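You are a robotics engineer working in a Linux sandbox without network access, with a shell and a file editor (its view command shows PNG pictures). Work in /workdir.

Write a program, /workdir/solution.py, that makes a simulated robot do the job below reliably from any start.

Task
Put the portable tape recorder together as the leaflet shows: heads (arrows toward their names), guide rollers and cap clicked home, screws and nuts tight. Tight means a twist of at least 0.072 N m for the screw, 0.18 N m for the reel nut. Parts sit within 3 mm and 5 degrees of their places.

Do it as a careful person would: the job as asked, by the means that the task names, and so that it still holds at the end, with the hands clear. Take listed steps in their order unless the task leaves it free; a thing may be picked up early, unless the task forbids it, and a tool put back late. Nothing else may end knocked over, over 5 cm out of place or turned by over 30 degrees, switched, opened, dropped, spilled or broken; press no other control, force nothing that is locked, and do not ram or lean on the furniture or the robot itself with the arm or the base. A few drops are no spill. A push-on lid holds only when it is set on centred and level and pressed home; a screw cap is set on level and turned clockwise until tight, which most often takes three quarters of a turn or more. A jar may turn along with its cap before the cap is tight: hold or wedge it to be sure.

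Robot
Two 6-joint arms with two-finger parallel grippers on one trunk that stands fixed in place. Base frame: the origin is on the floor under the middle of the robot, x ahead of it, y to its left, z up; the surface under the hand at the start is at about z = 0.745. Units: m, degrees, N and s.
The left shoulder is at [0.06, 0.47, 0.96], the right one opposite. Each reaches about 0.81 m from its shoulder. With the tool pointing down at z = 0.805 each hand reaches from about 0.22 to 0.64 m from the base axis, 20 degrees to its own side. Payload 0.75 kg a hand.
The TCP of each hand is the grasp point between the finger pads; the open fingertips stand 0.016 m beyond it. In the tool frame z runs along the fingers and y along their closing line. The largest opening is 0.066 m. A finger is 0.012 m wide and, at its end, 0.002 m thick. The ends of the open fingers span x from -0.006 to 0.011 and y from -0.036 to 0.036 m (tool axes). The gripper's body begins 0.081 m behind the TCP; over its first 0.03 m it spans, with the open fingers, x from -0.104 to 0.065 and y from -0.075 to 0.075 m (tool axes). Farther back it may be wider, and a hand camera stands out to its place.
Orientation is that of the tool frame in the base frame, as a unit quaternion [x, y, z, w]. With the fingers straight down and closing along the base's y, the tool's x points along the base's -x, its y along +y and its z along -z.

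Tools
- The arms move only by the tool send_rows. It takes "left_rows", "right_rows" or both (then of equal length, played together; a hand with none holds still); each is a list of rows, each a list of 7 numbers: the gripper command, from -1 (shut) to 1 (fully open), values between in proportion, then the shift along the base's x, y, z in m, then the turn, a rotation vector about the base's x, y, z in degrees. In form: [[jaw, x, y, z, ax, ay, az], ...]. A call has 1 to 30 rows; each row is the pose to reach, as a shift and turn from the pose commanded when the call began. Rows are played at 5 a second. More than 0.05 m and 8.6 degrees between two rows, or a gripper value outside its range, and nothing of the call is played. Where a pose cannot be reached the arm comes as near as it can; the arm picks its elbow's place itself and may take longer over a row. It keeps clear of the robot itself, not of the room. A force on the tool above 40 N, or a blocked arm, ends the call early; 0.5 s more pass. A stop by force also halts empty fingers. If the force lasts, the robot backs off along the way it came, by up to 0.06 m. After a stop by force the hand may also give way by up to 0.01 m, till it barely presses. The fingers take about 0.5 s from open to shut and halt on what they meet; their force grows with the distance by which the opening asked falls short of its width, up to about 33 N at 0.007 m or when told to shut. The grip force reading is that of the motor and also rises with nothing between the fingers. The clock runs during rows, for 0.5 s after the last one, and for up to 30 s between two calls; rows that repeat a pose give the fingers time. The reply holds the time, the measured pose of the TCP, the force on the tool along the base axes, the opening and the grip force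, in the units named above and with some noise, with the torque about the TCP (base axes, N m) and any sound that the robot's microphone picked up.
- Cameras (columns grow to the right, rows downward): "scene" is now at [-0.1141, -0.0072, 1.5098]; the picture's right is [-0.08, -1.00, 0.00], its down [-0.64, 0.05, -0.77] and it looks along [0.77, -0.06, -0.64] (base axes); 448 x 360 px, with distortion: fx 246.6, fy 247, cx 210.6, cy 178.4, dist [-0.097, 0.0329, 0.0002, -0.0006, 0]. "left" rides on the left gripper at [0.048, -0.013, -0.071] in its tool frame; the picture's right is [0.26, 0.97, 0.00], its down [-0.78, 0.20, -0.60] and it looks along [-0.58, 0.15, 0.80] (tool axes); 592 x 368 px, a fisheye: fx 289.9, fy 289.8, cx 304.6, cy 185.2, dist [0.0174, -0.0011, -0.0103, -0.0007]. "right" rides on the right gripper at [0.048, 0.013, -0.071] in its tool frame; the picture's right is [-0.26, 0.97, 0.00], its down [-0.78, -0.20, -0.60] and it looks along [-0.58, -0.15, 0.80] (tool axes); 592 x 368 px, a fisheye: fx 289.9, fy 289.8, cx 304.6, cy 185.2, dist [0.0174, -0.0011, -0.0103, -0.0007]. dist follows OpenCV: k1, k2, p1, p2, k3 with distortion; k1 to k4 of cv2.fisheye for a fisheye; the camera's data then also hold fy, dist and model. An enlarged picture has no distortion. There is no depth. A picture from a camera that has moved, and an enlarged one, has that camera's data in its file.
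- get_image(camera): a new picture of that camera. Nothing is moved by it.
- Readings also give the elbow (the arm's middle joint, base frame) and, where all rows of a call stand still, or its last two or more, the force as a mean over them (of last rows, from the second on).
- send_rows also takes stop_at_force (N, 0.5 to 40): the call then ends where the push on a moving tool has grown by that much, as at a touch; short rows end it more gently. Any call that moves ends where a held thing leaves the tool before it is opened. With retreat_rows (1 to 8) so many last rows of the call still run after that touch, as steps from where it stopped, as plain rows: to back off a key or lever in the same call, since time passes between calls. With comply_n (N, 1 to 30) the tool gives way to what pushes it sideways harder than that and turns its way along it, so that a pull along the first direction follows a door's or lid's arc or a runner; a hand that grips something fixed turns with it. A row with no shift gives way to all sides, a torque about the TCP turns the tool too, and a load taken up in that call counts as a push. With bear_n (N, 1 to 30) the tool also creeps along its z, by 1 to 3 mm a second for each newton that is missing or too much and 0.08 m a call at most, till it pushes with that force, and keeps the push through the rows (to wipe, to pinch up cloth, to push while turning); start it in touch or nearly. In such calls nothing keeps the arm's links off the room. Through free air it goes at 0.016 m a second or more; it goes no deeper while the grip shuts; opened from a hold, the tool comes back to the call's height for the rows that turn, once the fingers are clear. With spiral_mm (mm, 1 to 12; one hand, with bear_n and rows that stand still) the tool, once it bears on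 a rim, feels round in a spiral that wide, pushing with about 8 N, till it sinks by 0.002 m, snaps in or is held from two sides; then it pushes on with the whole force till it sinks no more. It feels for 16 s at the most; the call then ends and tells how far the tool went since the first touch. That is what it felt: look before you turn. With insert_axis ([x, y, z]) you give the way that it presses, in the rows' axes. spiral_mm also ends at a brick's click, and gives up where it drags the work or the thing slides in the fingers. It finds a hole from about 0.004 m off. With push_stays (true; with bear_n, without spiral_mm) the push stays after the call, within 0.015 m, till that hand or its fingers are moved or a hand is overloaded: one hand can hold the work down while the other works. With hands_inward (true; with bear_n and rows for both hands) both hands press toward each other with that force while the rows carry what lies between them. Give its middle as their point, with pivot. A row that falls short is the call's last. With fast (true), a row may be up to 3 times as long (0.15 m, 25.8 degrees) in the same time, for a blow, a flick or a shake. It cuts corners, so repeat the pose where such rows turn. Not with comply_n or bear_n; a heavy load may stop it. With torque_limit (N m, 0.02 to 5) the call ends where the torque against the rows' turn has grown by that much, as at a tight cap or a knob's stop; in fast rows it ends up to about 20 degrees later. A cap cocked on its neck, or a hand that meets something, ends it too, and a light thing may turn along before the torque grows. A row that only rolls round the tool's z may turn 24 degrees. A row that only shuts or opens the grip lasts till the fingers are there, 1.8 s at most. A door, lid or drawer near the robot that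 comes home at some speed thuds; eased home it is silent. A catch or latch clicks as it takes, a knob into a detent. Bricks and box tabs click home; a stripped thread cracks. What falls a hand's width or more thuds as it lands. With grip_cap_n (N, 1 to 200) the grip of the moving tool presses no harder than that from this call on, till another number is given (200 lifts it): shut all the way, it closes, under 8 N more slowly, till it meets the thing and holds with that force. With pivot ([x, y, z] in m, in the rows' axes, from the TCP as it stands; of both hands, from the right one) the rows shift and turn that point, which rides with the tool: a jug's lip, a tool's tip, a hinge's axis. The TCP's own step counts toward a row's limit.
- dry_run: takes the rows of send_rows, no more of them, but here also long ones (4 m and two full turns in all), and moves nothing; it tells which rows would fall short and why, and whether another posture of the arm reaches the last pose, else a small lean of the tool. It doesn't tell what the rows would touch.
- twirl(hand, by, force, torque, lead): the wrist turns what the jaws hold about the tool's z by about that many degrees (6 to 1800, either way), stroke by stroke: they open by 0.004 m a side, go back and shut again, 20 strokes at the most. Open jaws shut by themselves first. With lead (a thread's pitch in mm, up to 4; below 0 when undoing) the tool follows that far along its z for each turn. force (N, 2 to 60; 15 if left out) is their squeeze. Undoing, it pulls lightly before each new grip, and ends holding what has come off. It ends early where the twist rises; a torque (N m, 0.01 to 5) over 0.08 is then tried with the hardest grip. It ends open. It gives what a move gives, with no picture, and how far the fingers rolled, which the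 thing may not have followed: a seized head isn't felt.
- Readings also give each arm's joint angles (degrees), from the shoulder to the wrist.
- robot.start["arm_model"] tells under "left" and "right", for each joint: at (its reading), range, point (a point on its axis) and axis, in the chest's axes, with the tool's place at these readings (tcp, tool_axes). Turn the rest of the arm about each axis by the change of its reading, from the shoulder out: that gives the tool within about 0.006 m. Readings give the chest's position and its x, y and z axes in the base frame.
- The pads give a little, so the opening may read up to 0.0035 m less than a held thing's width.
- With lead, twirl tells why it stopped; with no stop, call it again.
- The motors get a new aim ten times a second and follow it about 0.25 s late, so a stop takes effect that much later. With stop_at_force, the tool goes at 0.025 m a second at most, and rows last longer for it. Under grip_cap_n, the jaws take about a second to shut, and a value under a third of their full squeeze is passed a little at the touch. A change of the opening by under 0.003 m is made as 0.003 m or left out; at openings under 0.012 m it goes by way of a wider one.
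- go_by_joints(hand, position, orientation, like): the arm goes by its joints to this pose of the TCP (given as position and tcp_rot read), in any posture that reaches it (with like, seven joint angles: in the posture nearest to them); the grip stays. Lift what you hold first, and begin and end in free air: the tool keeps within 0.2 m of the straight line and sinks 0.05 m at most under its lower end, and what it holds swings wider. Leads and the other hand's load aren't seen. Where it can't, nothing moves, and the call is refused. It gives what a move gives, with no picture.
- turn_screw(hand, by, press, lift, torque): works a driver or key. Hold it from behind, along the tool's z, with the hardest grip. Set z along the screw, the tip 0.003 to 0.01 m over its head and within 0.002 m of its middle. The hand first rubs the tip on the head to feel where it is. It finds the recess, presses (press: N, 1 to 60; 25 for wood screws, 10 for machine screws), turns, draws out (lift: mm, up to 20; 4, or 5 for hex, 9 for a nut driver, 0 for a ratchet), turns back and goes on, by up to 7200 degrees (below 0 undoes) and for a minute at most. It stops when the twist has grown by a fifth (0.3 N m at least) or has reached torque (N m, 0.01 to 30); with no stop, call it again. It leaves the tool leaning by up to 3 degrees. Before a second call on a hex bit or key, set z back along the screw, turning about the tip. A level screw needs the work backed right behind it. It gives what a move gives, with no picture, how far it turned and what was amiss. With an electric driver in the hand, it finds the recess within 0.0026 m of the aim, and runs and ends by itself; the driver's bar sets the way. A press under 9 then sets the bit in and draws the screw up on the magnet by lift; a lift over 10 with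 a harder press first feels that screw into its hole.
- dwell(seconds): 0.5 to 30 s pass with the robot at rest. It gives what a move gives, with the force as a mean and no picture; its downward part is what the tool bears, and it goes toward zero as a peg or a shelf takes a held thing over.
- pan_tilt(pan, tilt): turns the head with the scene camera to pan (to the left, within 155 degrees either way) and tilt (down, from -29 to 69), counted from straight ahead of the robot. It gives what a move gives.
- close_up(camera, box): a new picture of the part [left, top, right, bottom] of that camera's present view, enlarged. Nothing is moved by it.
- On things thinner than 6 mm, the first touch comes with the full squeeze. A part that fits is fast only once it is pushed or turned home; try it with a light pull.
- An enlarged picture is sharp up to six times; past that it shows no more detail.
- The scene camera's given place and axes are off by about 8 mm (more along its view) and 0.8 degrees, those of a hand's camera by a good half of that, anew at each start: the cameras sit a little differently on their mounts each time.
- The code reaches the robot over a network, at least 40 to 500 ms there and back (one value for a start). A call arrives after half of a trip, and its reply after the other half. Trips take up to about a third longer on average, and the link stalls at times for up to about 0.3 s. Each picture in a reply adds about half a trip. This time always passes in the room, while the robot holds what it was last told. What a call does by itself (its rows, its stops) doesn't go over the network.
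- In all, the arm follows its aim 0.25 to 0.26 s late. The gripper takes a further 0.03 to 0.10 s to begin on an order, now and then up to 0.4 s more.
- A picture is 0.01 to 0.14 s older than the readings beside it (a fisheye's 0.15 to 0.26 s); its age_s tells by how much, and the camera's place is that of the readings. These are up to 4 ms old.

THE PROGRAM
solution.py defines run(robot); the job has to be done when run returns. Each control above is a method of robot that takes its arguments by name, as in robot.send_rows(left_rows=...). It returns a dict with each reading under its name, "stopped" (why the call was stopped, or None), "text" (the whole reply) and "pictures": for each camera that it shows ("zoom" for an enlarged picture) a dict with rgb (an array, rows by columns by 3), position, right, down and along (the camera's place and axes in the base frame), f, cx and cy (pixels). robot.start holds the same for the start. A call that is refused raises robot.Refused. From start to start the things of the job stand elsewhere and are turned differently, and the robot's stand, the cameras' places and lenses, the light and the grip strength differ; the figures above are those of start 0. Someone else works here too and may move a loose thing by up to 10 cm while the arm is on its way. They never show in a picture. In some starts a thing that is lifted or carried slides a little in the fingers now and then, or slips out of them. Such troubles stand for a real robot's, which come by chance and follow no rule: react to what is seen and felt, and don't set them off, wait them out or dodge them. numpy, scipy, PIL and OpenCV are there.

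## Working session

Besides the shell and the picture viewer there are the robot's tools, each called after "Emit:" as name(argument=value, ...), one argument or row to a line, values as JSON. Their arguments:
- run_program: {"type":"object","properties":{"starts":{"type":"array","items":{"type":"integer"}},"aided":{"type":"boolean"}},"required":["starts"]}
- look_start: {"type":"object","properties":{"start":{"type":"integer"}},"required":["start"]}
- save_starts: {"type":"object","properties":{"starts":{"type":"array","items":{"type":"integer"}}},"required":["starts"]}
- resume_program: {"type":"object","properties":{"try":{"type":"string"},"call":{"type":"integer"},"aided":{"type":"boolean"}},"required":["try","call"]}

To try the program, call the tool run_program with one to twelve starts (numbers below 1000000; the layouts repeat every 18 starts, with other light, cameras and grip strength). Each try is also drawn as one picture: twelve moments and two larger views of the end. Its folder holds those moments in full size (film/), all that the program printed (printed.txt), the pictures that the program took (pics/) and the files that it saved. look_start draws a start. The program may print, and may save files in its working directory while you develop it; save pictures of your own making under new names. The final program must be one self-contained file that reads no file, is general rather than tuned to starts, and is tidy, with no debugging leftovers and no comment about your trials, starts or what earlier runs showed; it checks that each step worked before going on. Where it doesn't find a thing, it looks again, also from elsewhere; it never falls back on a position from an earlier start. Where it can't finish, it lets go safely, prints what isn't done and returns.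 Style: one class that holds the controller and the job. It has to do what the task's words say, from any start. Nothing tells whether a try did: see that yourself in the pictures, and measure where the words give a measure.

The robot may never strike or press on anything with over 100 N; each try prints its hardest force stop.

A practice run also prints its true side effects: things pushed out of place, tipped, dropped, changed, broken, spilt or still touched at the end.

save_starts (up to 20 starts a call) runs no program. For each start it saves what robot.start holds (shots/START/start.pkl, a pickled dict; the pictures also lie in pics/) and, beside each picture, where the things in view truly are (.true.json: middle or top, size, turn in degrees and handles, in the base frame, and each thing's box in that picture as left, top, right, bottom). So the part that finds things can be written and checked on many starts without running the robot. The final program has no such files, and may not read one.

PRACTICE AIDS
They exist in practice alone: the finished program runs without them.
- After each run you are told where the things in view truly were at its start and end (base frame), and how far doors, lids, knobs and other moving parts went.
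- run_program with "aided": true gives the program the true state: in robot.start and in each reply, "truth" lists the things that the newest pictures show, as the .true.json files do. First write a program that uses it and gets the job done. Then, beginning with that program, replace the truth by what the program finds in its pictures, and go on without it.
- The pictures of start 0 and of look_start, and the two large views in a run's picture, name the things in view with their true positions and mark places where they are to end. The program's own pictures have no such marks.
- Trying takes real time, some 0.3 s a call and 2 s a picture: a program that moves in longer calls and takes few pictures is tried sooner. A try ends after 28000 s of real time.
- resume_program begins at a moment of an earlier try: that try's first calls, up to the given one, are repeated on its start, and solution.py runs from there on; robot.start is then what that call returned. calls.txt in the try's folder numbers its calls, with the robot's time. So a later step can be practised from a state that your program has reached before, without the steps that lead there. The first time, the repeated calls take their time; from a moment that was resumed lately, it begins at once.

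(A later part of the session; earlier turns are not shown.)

```bash
cd /workdir/dev; cat src/e_robot.py
```

```text
# ---------------------------------------------------------------- the robot

LAG = np.radians([[-0.2, -1.6, -0.55, -0.12, -0.3, -0.12], [0.2, -0.5, -0.1, 0.12, -0.05, 0.12]])
LAG_RANGE = np.radians(1.3)
PLAY = np.radians([0.4, 1.0, 0.5, 0.3, 0.25, 0.25])
STIFFNESS = np.array([100, 255, 180, 60, 110, 15])
READ_SIGNS = {"left": (-1, 1, 1, -1, 1, -1), "right": (1, 1, 1, 1, 1, 1)}
TIP, TOW_LAG = shift(z=15), 11 * MM
LEAN_BACK = {"left": frame(origin=(0.2, 0.68, 1)) @ leaning(55, 0), "right": frame(origin=(0.2, -0.68, 1)) @ leaning(-55, 0)}
OFFSETS, MOUNT = {"left": slice(0, 6), "right": slice(12, 18)}, {"left": slice(6, 12), "right": slice(18, 24)}
FLEX, PLACE = slice(24, 30), slice(30, 36)
FLEX_SPREAD = spread(0.7, 0.3)
TILE = np.array([90, 72])


class Mishap(Exception):
    """A step did not work out; the job looks again and tries anew."""


def loose_thing(name, pose, height):
    """A thing's pose is in the world while it lies about, in the tool's frame while held, and in the recorder's on its seat."""
    return SimpleNamespace(name=name, kind=THINGS[name], pose=pose, level=height, seat=None, latched=False, done=False)


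def doubt_about(part, pose, millimetres, degrees):
    """The covariance, in a part's frame, of steps about its middle along and around the base's axes."""
    return seen_from(inv(pose) @ frame(origin=carry(pose, part.middle)), spread(millimetres, degrees))


def line(start, end, millimetres, degrees=7.5):
    """Evenly spaced poses from one pose (left out) to another."""
    step = apart(start, end)
    count = int(max(np.linalg.norm(step[:3]) / MM / millimetres, np.degrees(np.linalg.norm(step[3:])) / degrees)) + 1
    return [nudged(start, step * (i + 1) / count) for i in range(count)]


def jacobian(hand, joints):
    """The tool's shift and turn, in the base's axes, for a turn of each joint."""
    tool, moved = tool_at(hand, joints), tool_at(hand, joints + 1e-5 * np.eye(6))
    return np.c_[moved[:, :3, 3] - tool[:3, 3], rotvec(moved[:, :3, :3] @ tool[:3, :3].T)].T / 1e-5


class Assembler:
    """The controller and the job."""

    def __init__(self, robot):
        self.robot, self.reply = robot, robot.start
        self.arms = {hand: SimpleNamespace(aim=self.joints(hand), lag=LAG.copy(), rising=np.ones(6, bool), jaw=1.0, parked=False,
                                           mount=inv(self.read_pose(hand)) @ camera_pose(robot.start["pictures"][hand]))
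                     for hand in HANDS}
        self.mats = dict.fromkeys(HANDS + ("scene",), np.array([4.8, -0.1, -0.15]))
        self.errors, self.doubt = np.zeros(36), np.zeros((36, 36))
        self.surveyed, self.head_error, self.looked_from = None, None, np.eye(4)
        self.floor, self.bare = np.full(MAP_SIZE, TABLE, np.float32), np.zeros(MAP_SIZE, bool)
        self.things, self.refuted, self.barred = [], [], []
        self.held, self.offered, self.leg = None, None, None
        self.snapped, self.moored = False, False

    # ---- where the hands and the recorder are

    def read_pose(self, hand):
        return frame(Rotation.from_quat(self.reply[hand + "_tcp_rot"]).as_matrix(), self.reply[hand + "_position"])

    def joints(self, hand):
        """The motors' angles, made finer than their readings with the help of the tool's pose."""
        angles = np.radians(np.delete(self.reply[hand + "_joint angles"], 2)) * READ_SIGNS[hand]
        tool, pose = tool_at(hand, angles), self.read_pose(hand)
        miss = np.r_[pose[:3, 3] - tool[:3, 3], rotvec(pose[:3, :3] @ tool[:3, :3].T)]
        weights = np.array([5, 5, 5, 0.8, 0.8, 0.8])
        gain = jacobian(hand, angles) * weights[:, None]
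        return angles + np.linalg.solve(gain.T @ gain + np.eye(6), gain.T @ (miss * weights))

    def gap(self, hand):
        return self.reply[hand + "_width"] / MM

    def tool(self, hand, errors=None, joints=None):
        """Where the tool truly is, as far as the pictures have told."""
        errors = self.errors if errors is None else errors
        joints = self.joints(hand) if joints is None else joints
        return nudged(tool_at(hand, joints + errors[OFFSETS[hand]]), errors[FLEX])

    def mount(self, hand, errors=None):
        return nudged(self.arms[hand].mount, (self.errors if errors is None else errors)[MOUNT[hand]])

    def recorder(self, errors=None):
        return nudged(self.surveyed, (self.errors if errors is None else errors)[PLACE])

    def scenery(self, *without):
        """The shapes of the recorder and of the things that lie about or are fitted, in the world."""
        return placed(lumps(RECORDER.shape), self.recorder()) + [
            body for thing in self.things if not any(thing is other for other in without)
            for body in placed(lumps(thing.kind.shape), self.pose_of(thing))]

    def landmarks(self):
        """The round parts that are home, and the shape of the recorder with them in its own frame."""
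        things = [thing for thing in self.things if thing.done and thing.kind.period < 360]
        return things, RECORDER.shape + [each for thing in things for each in placed(thing.kind.shape, thing.seat.pose)
                                         if each.facing is None]

    def thing_on(self, seat):
        return next((thing for thing in self.things if thing.seat is seat), None)

    def pose_of(self, thing):
        if thing.done:
            return self.recorder() @ thing.seat.pose @ turn("z", yaw_of(thing.pose))
        return self.recorder() @ thing.pose if thing.seat else thing.pose

    def reliefs(self, *without):
        return reliefs_of(self.floor, self.scenery(*without))

    # ---- moving

    def play(self, paths, fast=False):
        """Plays paths of poses as rows, for one hand or both; tells why the robot stopped early, if it did."""
        rows = {}
        for hand, poses in paths.items():
            poses, base = np.array(poses), tool_at(hand, self.arms[hand].aim)
            turns = np.degrees(rotvec(poses[:, :3, :3] @ base[:3, :3].T))
            jaws = np.full(len(poses), self.arms[hand].jaw)
            rows[hand + "_rows"] = np.c_[jaws, poses[:, :3, 3] - base[:3, 3], turns].round(7).tolist()
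        self.reply = reply = self.robot.send_rows(**rows, fast=fast)
        self.snapped |= "snap" in reply["text"]
        for hand, poses in paths.items():
            arm = self.arms[hand]
            arm.aim, arm.parked = joints_for(hand, poses[-1]), False
            if reply["stopped"] or "out of reach" in reply["text"]:
                arm.aim = self.joints(hand) + arm.lag.mean(0)
                self.swing_to(hand, arm.aim)
        return reply["stopped"]

    def send(self, hand, aims, gap=None, fast=False):
        """Takes an arm through joint aims, after setting the fingers if asked."""
        arm = self.arms[hand]
        ends = tool_at(hand, np.array([arm.aim, *aims]))
        steps = [pose for start, end in zip(ends, ends[1:]) for pose in line(start, end, 48, 25 if fast else 8.4)]
        if gap is not None:
            steps, arm.jaw = [ends[0]] + steps, float(np.clip(gap / 33 - 1, -1, 1))
        for first in range(0, len(steps), 30):
            if stopped := self.play({hand: steps[first:first + 30]}, fast):
                return stopped
        return None

    def swing_to(self, hand, aim):
        """Gives an arm a new aim by its joints, whatever it was told before, if the robot finds a way there."""
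        pose = tool_at(hand, aim)
        with suppress(self.robot.Refused):
            self.reply = self.robot.go_by_joints(
                hand=hand, position=pose[:3, 3].tolist(), orientation=Rotation.from_matrix(pose[:3, :3]).as_quat().tolist(),
                like=np.insert(np.degrees(aim) * READ_SIGNS[hand], 2, 0).tolist())
            self.arms[hand].aim = aim

    def follow(self, hand, tools, gap=None, pushes=0, fast=False):
        """Takes the tool through true poses, allowing for the joints' sag and friction, and pushing down (N) if asked."""
        arm, before, aims = self.arms[hand], self.joints(hand), []
        unflexed = np.array(tools) @ inv(nudged(np.eye(4), self.errors[FLEX]))
        wanted = joints_for(hand, unflexed, SAFE_REACH) - self.errors[OFFSETS[hand]]
        for joints, push in zip(wanted, np.broadcast_to(pushes, len(wanted))):
            moves = (abs(joints - before) > np.radians(0.12)) & (push < 6)
            arm.rising, before = np.where(moves, joints > before, arm.rising), np.where(moves, joints, before)
            aims.append(joints + np.where(arm.rising, arm.lag[1], arm.lag[0]) - jacobian(hand, joints)[2] * push / STIFFNESS)
        return self.send(hand, aims, gap, fast)

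    def glide(self, hand, tools, gap=None, fast=False):
        """Follows poses through free air."""
        stopped = self.follow(hand, tools, gap, fast=fast)
        if stopped:
            raise Mishap(stopped)
        self.learn_lag(hand)

    def touching(self, hand):
        return self.reply[hand + "_ft_force"][2] > 5.5

    def learn_lag(self, hand):
        """Notes how far the joints rest behind their aims. Only the shoulder's lag is learnt for each direction apart."""
        if not self.touching(hand):
            arm = self.arms[hand]
            change = arm.aim - self.joints(hand) - np.where(arm.rising, arm.lag[1], arm.lag[0])
            arm.lag += change
            arm.lag[int(not arm.rising[1]), 1] -= change[1]
            arm.lag = arm.lag.clip(LAG - LAG_RANGE, LAG + LAG_RANGE)

    def nudge(self, hand, goal):
        """A small, slow step toward a pose. The large joints turn back only for a good reason; the wrist makes up for them."""
        arm, tool = self.arms[hand], self.tool(hand)
        gain, tip = jacobian(hand, self.joints(hand)), (tool @ TIP)[:3, 3]
        gain[:3] += np.cross(gain[3:].T, tip - tool[:3, 3]).T
        miss = np.r_[(goal @ TIP)[:3, 3] - tip, rotvec(goal[:3, :3] @ tool[:3, :3].T)]
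        weights, large, options = np.array([1000, 1000, 800, 50, 50, 30]), np.arange(6) < 3, []
        for flips in np.ndindex(2, 2, 2, 1, 1, 1):
            rising = arm.rising ^ np.bool_(flips)
            found = lsq_linear(np.vstack([gain * weights[:, None], 40 * np.eye(6)]), np.r_[miss * weights, np.zeros(6)],
                               (np.where(large & rising, 0, -1), np.where(large & ~rising, 0, 1)), "bvls")
            options.append((found.cost + 0.3 * sum(flips), found.x))
        step = 0.9 * min(options, key=lambda option: option[0])[1]
        back = (abs(step) > np.radians(0.03)) & ((step > 0) != arm.rising)
        arm.rising = arm.rising ^ back
        step += 0.7 * back * np.sign(step) * PLAY
        stopped = self.send(hand, [arm.aim + step])
        if stopped:
            raise Mishap(stopped)

    def tip_miss(self, hand, goal):
        return ((self.tool(hand) - goal) @ TIP)[:3, 3] / MM

    def creep(self, hand, goal, within, tries=6):
        """Nudges the fingertips to within so many millimetres of a pose, but no lower than what they meet."""
        for _ in range(tries):
            miss = self.tip_miss(hand, goal)
            blocked = max(miss[2], 0) * self.touching(hand)
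            if np.hypot(*miss[:2]) < within and abs(miss[2] - blocked) < max(1.5 * within, 1.2):
                return True
            self.nudge(hand, shift(z=blocked) @ goal)
        return False

    def settle(self, hand, goal, within, pace=12, gap=None):
        """Brings the fingertips down to a pose, as exactly as asked if friction allows."""
        for _ in range(2):
            step = apart(self.tool(hand), goal)
            if np.linalg.norm(step[:3]) > 4.5 * MM or np.linalg.norm(step[3:]) > np.radians(1.5) or gap:
                above = shift(z=1.5) @ goal
                detour = [shift(z=5) @ above] if self.tool(hand)[2, 3] < above[2, 3] + MM else []
                self.glide(hand, line(self.tool(hand), (detour + [above])[0], pace) + [above] * len(detour), gap)
            there, gap = self.creep(hand, goal, within), None
            self.learn_lag(hand)
            if there:
                break
        if np.linalg.norm(self.tip_miss(hand, goal)) > 12:
            raise Mishap("the hand is held up")

    def travel(self, hand, goal, gap=None, alone=True):
        """Up, across and down to a pose, clear of everything on the way."""
        if alone:
            self.park(HANDS[hand == "left"])
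        here = self.tool(hand)
        first, last = joints_for(hand, here), joints_for(hand, goal)
        count = int(max(np.linalg.norm(goal[:3, 3] - here[:3, 3]) / 0.04, np.degrees(np.linalg.norm(last - first)) / 9)) + 2
        shares = np.linspace(0, 1, count + 1)
        shares = 0.5 * shares + 0.25 * (1 - np.cos(np.pi * shares))
        path = tool_at(hand, first + shares[:, None] * (last - first))
        path[:, :3, 3] = here[:3, 3] + shares[:, None] * (goal[:3, 3] - here[:3, 3])
        points = np.vstack(hand_points(50) + ((carry(self.held.pose, footprint(self.held.kind)),) if self.held else ()))
        fine = np.array([[nudged(a, share * apart(a, b)) for share in np.linspace(0, 1, 6)] for a, b in zip(path, path[1:])])
        rise = (22 - headroom(self.reliefs(self.held)[2], fine.reshape(-1, 4, 4), points)).reshape(count, -1) * MM
        needed = np.where(rise > 0, fine[..., 2, 3] + rise, 0).max(1)
        rows_away = abs(np.arange(count + 1)[:, None] - np.arange(count) - 0.5)
        path[:, 2, 3] = np.maximum(path[:, 2, 3], (needed - 0.025 * np.maximum(rows_away - 2.5, 0)).max(1))
        self.glide(hand, line(here, path[0], 25) + list(path[1:]) + line(path[-1], goal, 20), gap)

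    def park(self, hand):
        """Takes an arm out of the other's way and out of the head camera's view."""
        arm, goal = self.arms[hand], joints_for(hand, LEAN_BACK[hand])
        if not arm.parked:
            here = self.tool(hand)
            if here[2, 3] < 0.98:
                self.follow(hand, line(here, frame(origin=(0, 0, 1 - here[2, 3])) @ here, 40))
            self.swing_to(hand, goal)
            if abs(self.joints(hand) - goal).max() > 0.15:
                self.send(hand, np.linspace(arm.aim, goal, 21)[1:])
                self.swing_to(hand, goal)
            arm.lag, arm.parked = LAG.copy(), True

    def lift(self, hand, by):
        self.glide(hand, line(self.tool(hand), shift(z=by) @ self.tool(hand), 7))

    def grip(self, hand, gap):
        self.send(hand, [], gap)

    # ---- looking with a hand's camera

    def look(self, hand, box=(140, 0, 470, 330)):
        """A view from a resting hand. What the arm's flex was elsewhere is forgotten as it moves on."""
        self.send(hand, [self.arms[hand].aim])
        picture = self.robot.close_up(camera=hand, box=list(box))["pictures"]["zoom"]
        step, self.looked_from = apart(self.looked_from, self.tool(hand)), self.tool(hand)
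        kept = np.exp(-np.linalg.norm(step[:3]) / 0.12 - np.linalg.norm(step[3:]) / 0.7)
        self.errors[FLEX] *= kept
        self.doubt[FLEX] *= kept
        self.doubt[:, FLEX] *= kept
        self.doubt[FLEX, FLEX] += (1 - kept ** 2) * FLEX_SPREAD
< truncated lines 282-311 >
...] = spread((8, 8, 0), (0, 0, 2.5))
        for doubt, needed in ((self.doubt, 0), (2 * self.doubt, 0), (self.doubt + pushed, 0.7)):
            covariance = gain @ doubt @ gain.T + spread(0.15, 0.08)
            wide = best or np.trace(covariance[3:, 3:]) > np.radians(0.75) ** 2
            found = fit(view, shape, view.pose @ guess, covariance, 8 if wide else 0)
            if not best or found.score > max(best[0].score + 0.1, needed):
                best = found, doubt, covariance
            if best[0].score > 0.68:
                break
        found, doubt, covariance = best
        if found.score < least:
            return False
        spreads = doubt @ gain.T
        self.errors = self.errors + spreads @ np.linalg.solve(covariance, apart(view.pose @ guess, found.pose))
        self.doubt = doubt - spreads @ np.linalg.solve(np.eye(6) + found.information @ covariance, found.information) @ spreads.T
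        return True

    def sight_recorder(self, view, least=0.4):
        hand, joints, (things, shape) = view.hand, self.joints(view.hand), self.landmarks()
        return self.observe(self.restated(view, *things), shape, lambda errors: inv(
            self.tool(hand, errors, joints) @ self.mount(hand, errors)) @ self.recorder(errors), least)

    def sight_fingers(self, view):
        """The black fingers show best in a picture whose bright parts are flattened."""
        dark = make_view(dict(rgb=np.minimum(view.rgb, np.uint8(np.percentile(view.rgb, 60) * 0.6)), f=view.f,
                              cx=view.centre[0], cy=view.centre[1]), view.pose)
        return self.observe(dark, fingers_shape(self.gap(view.hand)), lambda errors: inv(self.mount(view.hand, errors)), 0.8)

    def hover(self, hand, point, side=0, lean=-30, backs=(110, 150, 190)):
        """Holds the open hand so that its camera looks at a point."""
        outward = np.degrees(np.arctan2(*(point - SHOULDER[hand])[1::-1]))
        options = np.array([frame(origin=point) @ leaning(outward + side + 180 * (lean < 0) + veer, np.sign(lean) * tilt)
                            @ turn("y", -20) @ shift(z=-back) @ turn("y", 20)
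                            for veer in (0, -15, 15) for tilt in abs(lean) + np.array([0, 10, 20, 30]) for back in backs])
        costs = tool_costs(hand, options, self.reliefs(), 66) + 0.015 * np.arange(len(options))
        if not np.isfinite(costs.min()):
            raise Mishap("a place to look from is out of reach")
        self.travel(hand, options[costs.argmin()], 66)

    def calibrate(self, hand):
        """Learns the camera's mount from the fingers, and the joints' offsets from the recorder seen in several postures."""
        middle, sights = self.recorder()[:3, 3] + (-0.04, 0.05 if hand == "left" else -0.05, 0), 0
        for side, lean in ((0, -30), (35, 25), (-35, -40)):
            self.hover(hand, middle, side, lean)
            view = self.look(hand, (120, 0, 488, 368))
            self.sight_fingers(view)
            sights += self.sight_recorder(view, 0.55)
        if sights < 2:
            raise Mishap(f"the {hand} camera does not make out the recorder")

    # ---- surveying the table

    def overview(self):
        """One sharp picture of the table from the head, with the arms out of its way."""
        for hand in HANDS:
            self.park(hand)
        picture = self.robot.get_image(camera="scene")["pictures"]["scene"]
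        whole = make_view(picture, camera_pose(picture))
        spots = pixels(whole, level(oblong(190, 850, -560, 600), TABLE / MM)).clip(0, whole.size)
        columns, rows = (np.linspace(low, high - tile, int(np.ceil((high - low - 4) / (tile - 4)))).astype(int).tolist()
                         for low, high, tile in zip(spots.min(0), spots.max(0), TILE))
        picture = stitch([self.robot.close_up(camera="scene", box=[x, y, *(TILE + (x, y)).tolist()])["pictures"]["zoom"]
                          for y in rows for x in columns])
        view = make_view(picture, camera_pose(picture))
        self.paint(view, "scene")
        view.table = table_mask(view)
        blank(view, ~view.table)
        return view

    def spot_recorder(self, view):
        """The recorder's pose as the head's camera has it."""
        shape = self.landmarks()[1]
        if self.head_error is not None:
            found = fit(view, shape, inv(self.head_error) @ self.recorder(), spread((6, 6, 0.3), (0.05, 0.05, 2)), 6)
            if found.score > 0.6:
                return found.pose
        found = find_recorder(view)
        if not found or found.score < 0.45:
            raise Mishap("the recorder is not to be seen")
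        return found.pose

    def learn_robot(self, view, seen):
        """Starts the estimate of all errors afresh from a first sight of the recorder."""
        self.errors, self.doubt = np.zeros(36), np.zeros((36, 36))
        self.surveyed = frame(righted(seen)[:3, :3], ground(view, pixels(view, seen[:3, 3]), TABLE + DECK))
        self.doubt[PLACE, PLACE] = spread((14, 14, 1), (0.1, 0.1, 1.5))
        for hand in HANDS:
            self.doubt[OFFSETS[hand], OFFSETS[hand]] = np.diag(np.radians([0.5, 0.5, 0.5, 1.5, 1.5, 3.5]) ** 2)
            self.doubt[MOUNT[hand], MOUNT[hand]] = spread((3.5, 3.5, 6), 0.6)
        for hand in HANDS:
            self.calibrate(hand)

    def survey(self):
        """Finds the recorder and all loose things anew. The first time, it has the arms calibrated on the recorder."""
        self.things = [thing for thing in self.things if thing.seat]
        view = self.overview()
        seen, first = self.spot_recorder(view), self.head_error is None
        if first:
            self.learn_robot(view, seen)
        else:
            moved = apart(self.recorder(), self.head_error @ seen) * (1, 1, 0, 0, 0, 1)
            if np.linalg.norm(moved[:2]) > 6 * MM or abs(moved[5]) > np.radians(2):
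                self.surveyed = nudged(self.recorder(), moved) @ inv(self.recorder()) @ self.surveyed
                self.doubt[PLACE, PLACE] += spread((4, 4, 0), (0, 0, 1))
        self.head_error = self.recorder() @ inv(seen)
        view.pose = self.head_error @ view.pose
        self.list_things(view, first)

    def list_things(self, view, first):
        """Lists the parts that are still to be fitted. Those that do not show clearly on the table may lie on the deck."""
        wanted, scenery = [seat.name for seat in SEATS if not self.thing_on(seat)], self.scenery()
        blank(view, silhouette(view, scenery, 3))
        found = [(name, each, TABLE) for name, each in find_things(view, wanted + list(CLUTTER), TABLE, self.refuted)]
        self.floor, self.bare = floor_of(view, view.table)
        unsure = Counter(wanted) - Counter(name for name, each, _ in found if each.merit > 1.15)
        if unsure and not first:
            self.paint(view, "scene", True)
            blank(view, ~silhouette(view, placed(DECK_TOP, self.recorder())) | silhouette(view, scenery[1:], 2))
            found += [(name, each, TABLE + DECK) for name, each in find_things(view, unsure.elements(), TABLE + DECK, self.refuted)]
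        wanted += CLUTTER
        for name, each, height in sorted(found, key=lambda option: -option[1].merit):
            if name in wanted:
                wanted.remove(name)
                self.things.append(loose_thing(name, each.pose, height))

    def search(self, name):
        """Looks for a part with the hands' cameras, where the head's may not see it."""
        x, y, _ = self.recorder()[:3, 3]
        beside = [(x + ahead, y + side * aside) for side in (1, -1) for ahead, aside in ((0, 0.24), (0.16, 0.12))]
        for spot in beside[:2] + [(0.29, aside) for aside in (0.35, 0.17, 0, -0.17, -0.35)] + beside[2:]:
            hand = HANDS[int(spot[1] < 0)]
            with suppress(Mishap):
                self.hover(hand, np.r_[spot, TABLE], backs=(180, 220))
                view = self.look(hand, (130, 0, 480, 350))
                self.paint(view, hand)
                blank(view, silhouette(view, view.screens + self.scenery(), 8))
                for _, found in find_things(view, [name], TABLE, self.refuted):
                    if found.merit > 1.1:
                        self.things.append(loose_thing(name, found.pose, TABLE))
                        return
        raise Mishap(f"the {name} is nowhere to be seen")

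    # ---- taking and placing

    def sight_resting(self, view, thing):
        """Finds a loose thing in a hand's view, near where it was last seen; False if it lies otherwise than thought."""
        part, before, others = thing.kind, thing.pose, self.scenery(thing)
        self.paint(view, view.hand, thing.level > TABLE)
        blank(view, silhouette(view, view.screens) | silhouette(view, others) & ~silhouette(view, placed(part.shape, before), 25))
        view.screens += others
        if part.radius > 0.05:
            found = fit(view, part.shape, before, doubt_about(part, before, (5, 5, 1.5), (0.5, 0.5, 4)), 6)
            found.colour = match(view, part, [found.pose], 0)[0][0]
        else:
            place = np.r_[carry(before, part.middle)[:2], thing.level]
            found = find(view, part, part.rests + part.perches, place, 0.02, ((2, 2, 1.5), (0.5, 0.5, 6)), 0, before)
        in_place = np.linalg.norm(carry(found.pose, part.middle) - carry(before, part.middle)) < 6 * MM
        if found.colour + found.score < (0.85 if in_place else 1):
            self.refuted.append((thing.name, before[:3, 3]))
            raise Mishap(f"the {thing.name} is not where it was")
        thing.pose = nearest_copy(part, found.pose, before)
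        return np.degrees(np.linalg.norm(apart(before, thing.pose)[3:])) < 25

    def visit(self, thing, spot):
        """A hand's view from above a spot on the table, in which a loose thing is found anew."""
        hand = HANDS[int(spot[1] < 0)]
        self.hover(hand, spot, backs=(130, 170))
        view = self.look(hand, (110, 0, 500, 368))
        self.sight_resting(view, thing)
        return view

    def sight_cover(self, thing):
        """Looks at the cover from beside it, to tell its open side from its closed one."""
        evidence = 0
        for spot in sorted(carry(thing.pose, [(0, side * 0.09, 0) for side in (-1, 1)]), key=lambda spot: spot[0]):
            if abs(evidence) < 0.1:
                evidence += closed_side(self.visit(thing, spot), thing.pose)
        thing.pose = thing.pose @ turn("z", 180 * (evidence < 0))

    def take(self, thing, leg):
        """Grips a resting thing as planned, after two looks from ever nearer; False if it lies otherwise than thought."""
        hand, part = leg.hand, thing.kind
        thing.pose, leg.name, self.leg = leg.start, thing.name, leg

        def grasp(back=0, up=0):
            return shift(z=up + leg.rise) @ tools_for(thing.pose @ leg.hold, leg.lean, part.room, part.bite) @ shift(z=-back)

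        self.travel(hand, grasp(40, 20), min(part.width + 30, 66))
        if not self.sight_resting(self.look(hand), thing):
            return False
        self.settle(hand, grasp(10, 12), 1.5, gap=min(part.width + 9, 66))
        view = self.look(hand, (185, 40, 425, 280))
        view.screens += self.scenery(thing)
        found = fit(view, part.shape, thing.pose, doubt_about(part, thing.pose, (1, 1, 0.8), (0.5, 0.5, 1.5)), 0)
        if found.score > 0.35:
            thing.pose = nearest_copy(part, found.pose, thing.pose)
        self.settle(hand, grasp(4, 8), 0.6)
        self.settle(hand, grasp(), 0.6, 4)
        self.grip(hand, 0)
        leg.start, thing.pose, self.held = thing.pose, inv(self.tool(hand)) @ thing.pose, thing
        thing.pose[1, 3] -= (thing.pose @ leg.hold)[1, 3]
        self.check_grip(hand, thing)
        self.lift(hand, 15)
        return True

    def holds(self, hand, thing):
        return abs(self.gap(hand) - thing.kind.width + 1.5) < 3.5 + 0.04 * thing.kind.width

    def check_grip(self, hand, thing):
        if not self.holds(hand, thing):
            raise Mishap(f"the {thing.name} is not between the fingers")

    def sight_held(self, view, loose):
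        """Measures how the held thing sits between the fingers."""
        thing, tool = self.held, self.tool(view.hand)
        self.check_grip(view.hand, thing)
        self.restated(view, thing)
        for doubt in (spread((1.5, 0.4, 1.5), (2, 4, 2)) if loose else spread((0.6, 0.3, 0.6), (1, 1.5, 1)),
                      spread((3, 0.4, 3), (2, 12, 2))):
            found = fit(view, thing.kind.shape, tool @ thing.pose, seen_from(inv(thing.pose) @ shift(z=12), doubt), 4)
            if found.score > (0.3 if doubt[0, 0] < (2 * MM) ** 2 else 0.45):
                thing.pose = inv(tool) @ found.pose
            if found.score > 0.55:
                break

    def release(self, hand):
        """Opens a little, then draws the hand straight up."""
        thing, tool = self.held, self.tool(hand)
        self.grip(hand, min(thing.kind.width + 9, 66))
        thing.pose, self.held = tool @ thing.pose, None
        self.lift(hand, 25)

    def put_down(self, hand, pose):
        thing = self.held
        self.travel(hand, shift(z=20) @ pose @ inv(thing.pose))
        self.sight_held(self.look(hand), True)
        goal = pose @ inv(thing.pose)
        self.settle(hand, shift(z=6) @ goal, 2)
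        self.follow(hand, line(self.tool(hand), shift(z=-1.5) @ goal, 3))
        self.release(hand)
        thing.pose, thing.level = pose, TABLE + DECK * (pose[2, 3] > TABLE + DECK / 2)

    def fetch(self, seat):
        """Takes a part for a seat in a grasp that suits it, handing it over or turning it on the table if need be."""
        if not any(thing.name == seat.name and not thing.seat for thing in self.things):
            self.search(seat.name)
        if seat.name == "head cover":
            self.sight_cover(next(thing for thing in self.things if thing.name == seat.name))
        barred = [leg for leg in self.barred if leg.name == seat.name]
        for attempt in range(8):
            options = []
            for thing in self.things:
                if thing.name == seat.name and not thing.seat:
                    reliefs = self.reliefs(thing)
                    goals, costs = seat_costs(seat, self.recorder(), reliefs)
                    options.append((first_leg(thing.kind, thing.pose, self.recorder() @ goals, costs, reliefs, self.bare, barred), thing))
            leg, thing = min(options, key=lambda option: option[0].cost)
            if not np.isfinite(leg.cost):
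                if attempt > 1:
                    raise Mishap(f"there is no way to bring the {seat.name} to its place")
                self.visit(thing, thing.pose[:3, 3])
            elif self.take(thing, leg):
                if leg.last:
                    return leg.hand, inv(self.recorder()) @ leg.end
                self.put_down(leg.hand, leg.end)
        raise Mishap(f"the {seat.name} could not be brought into a fit grasp")
```

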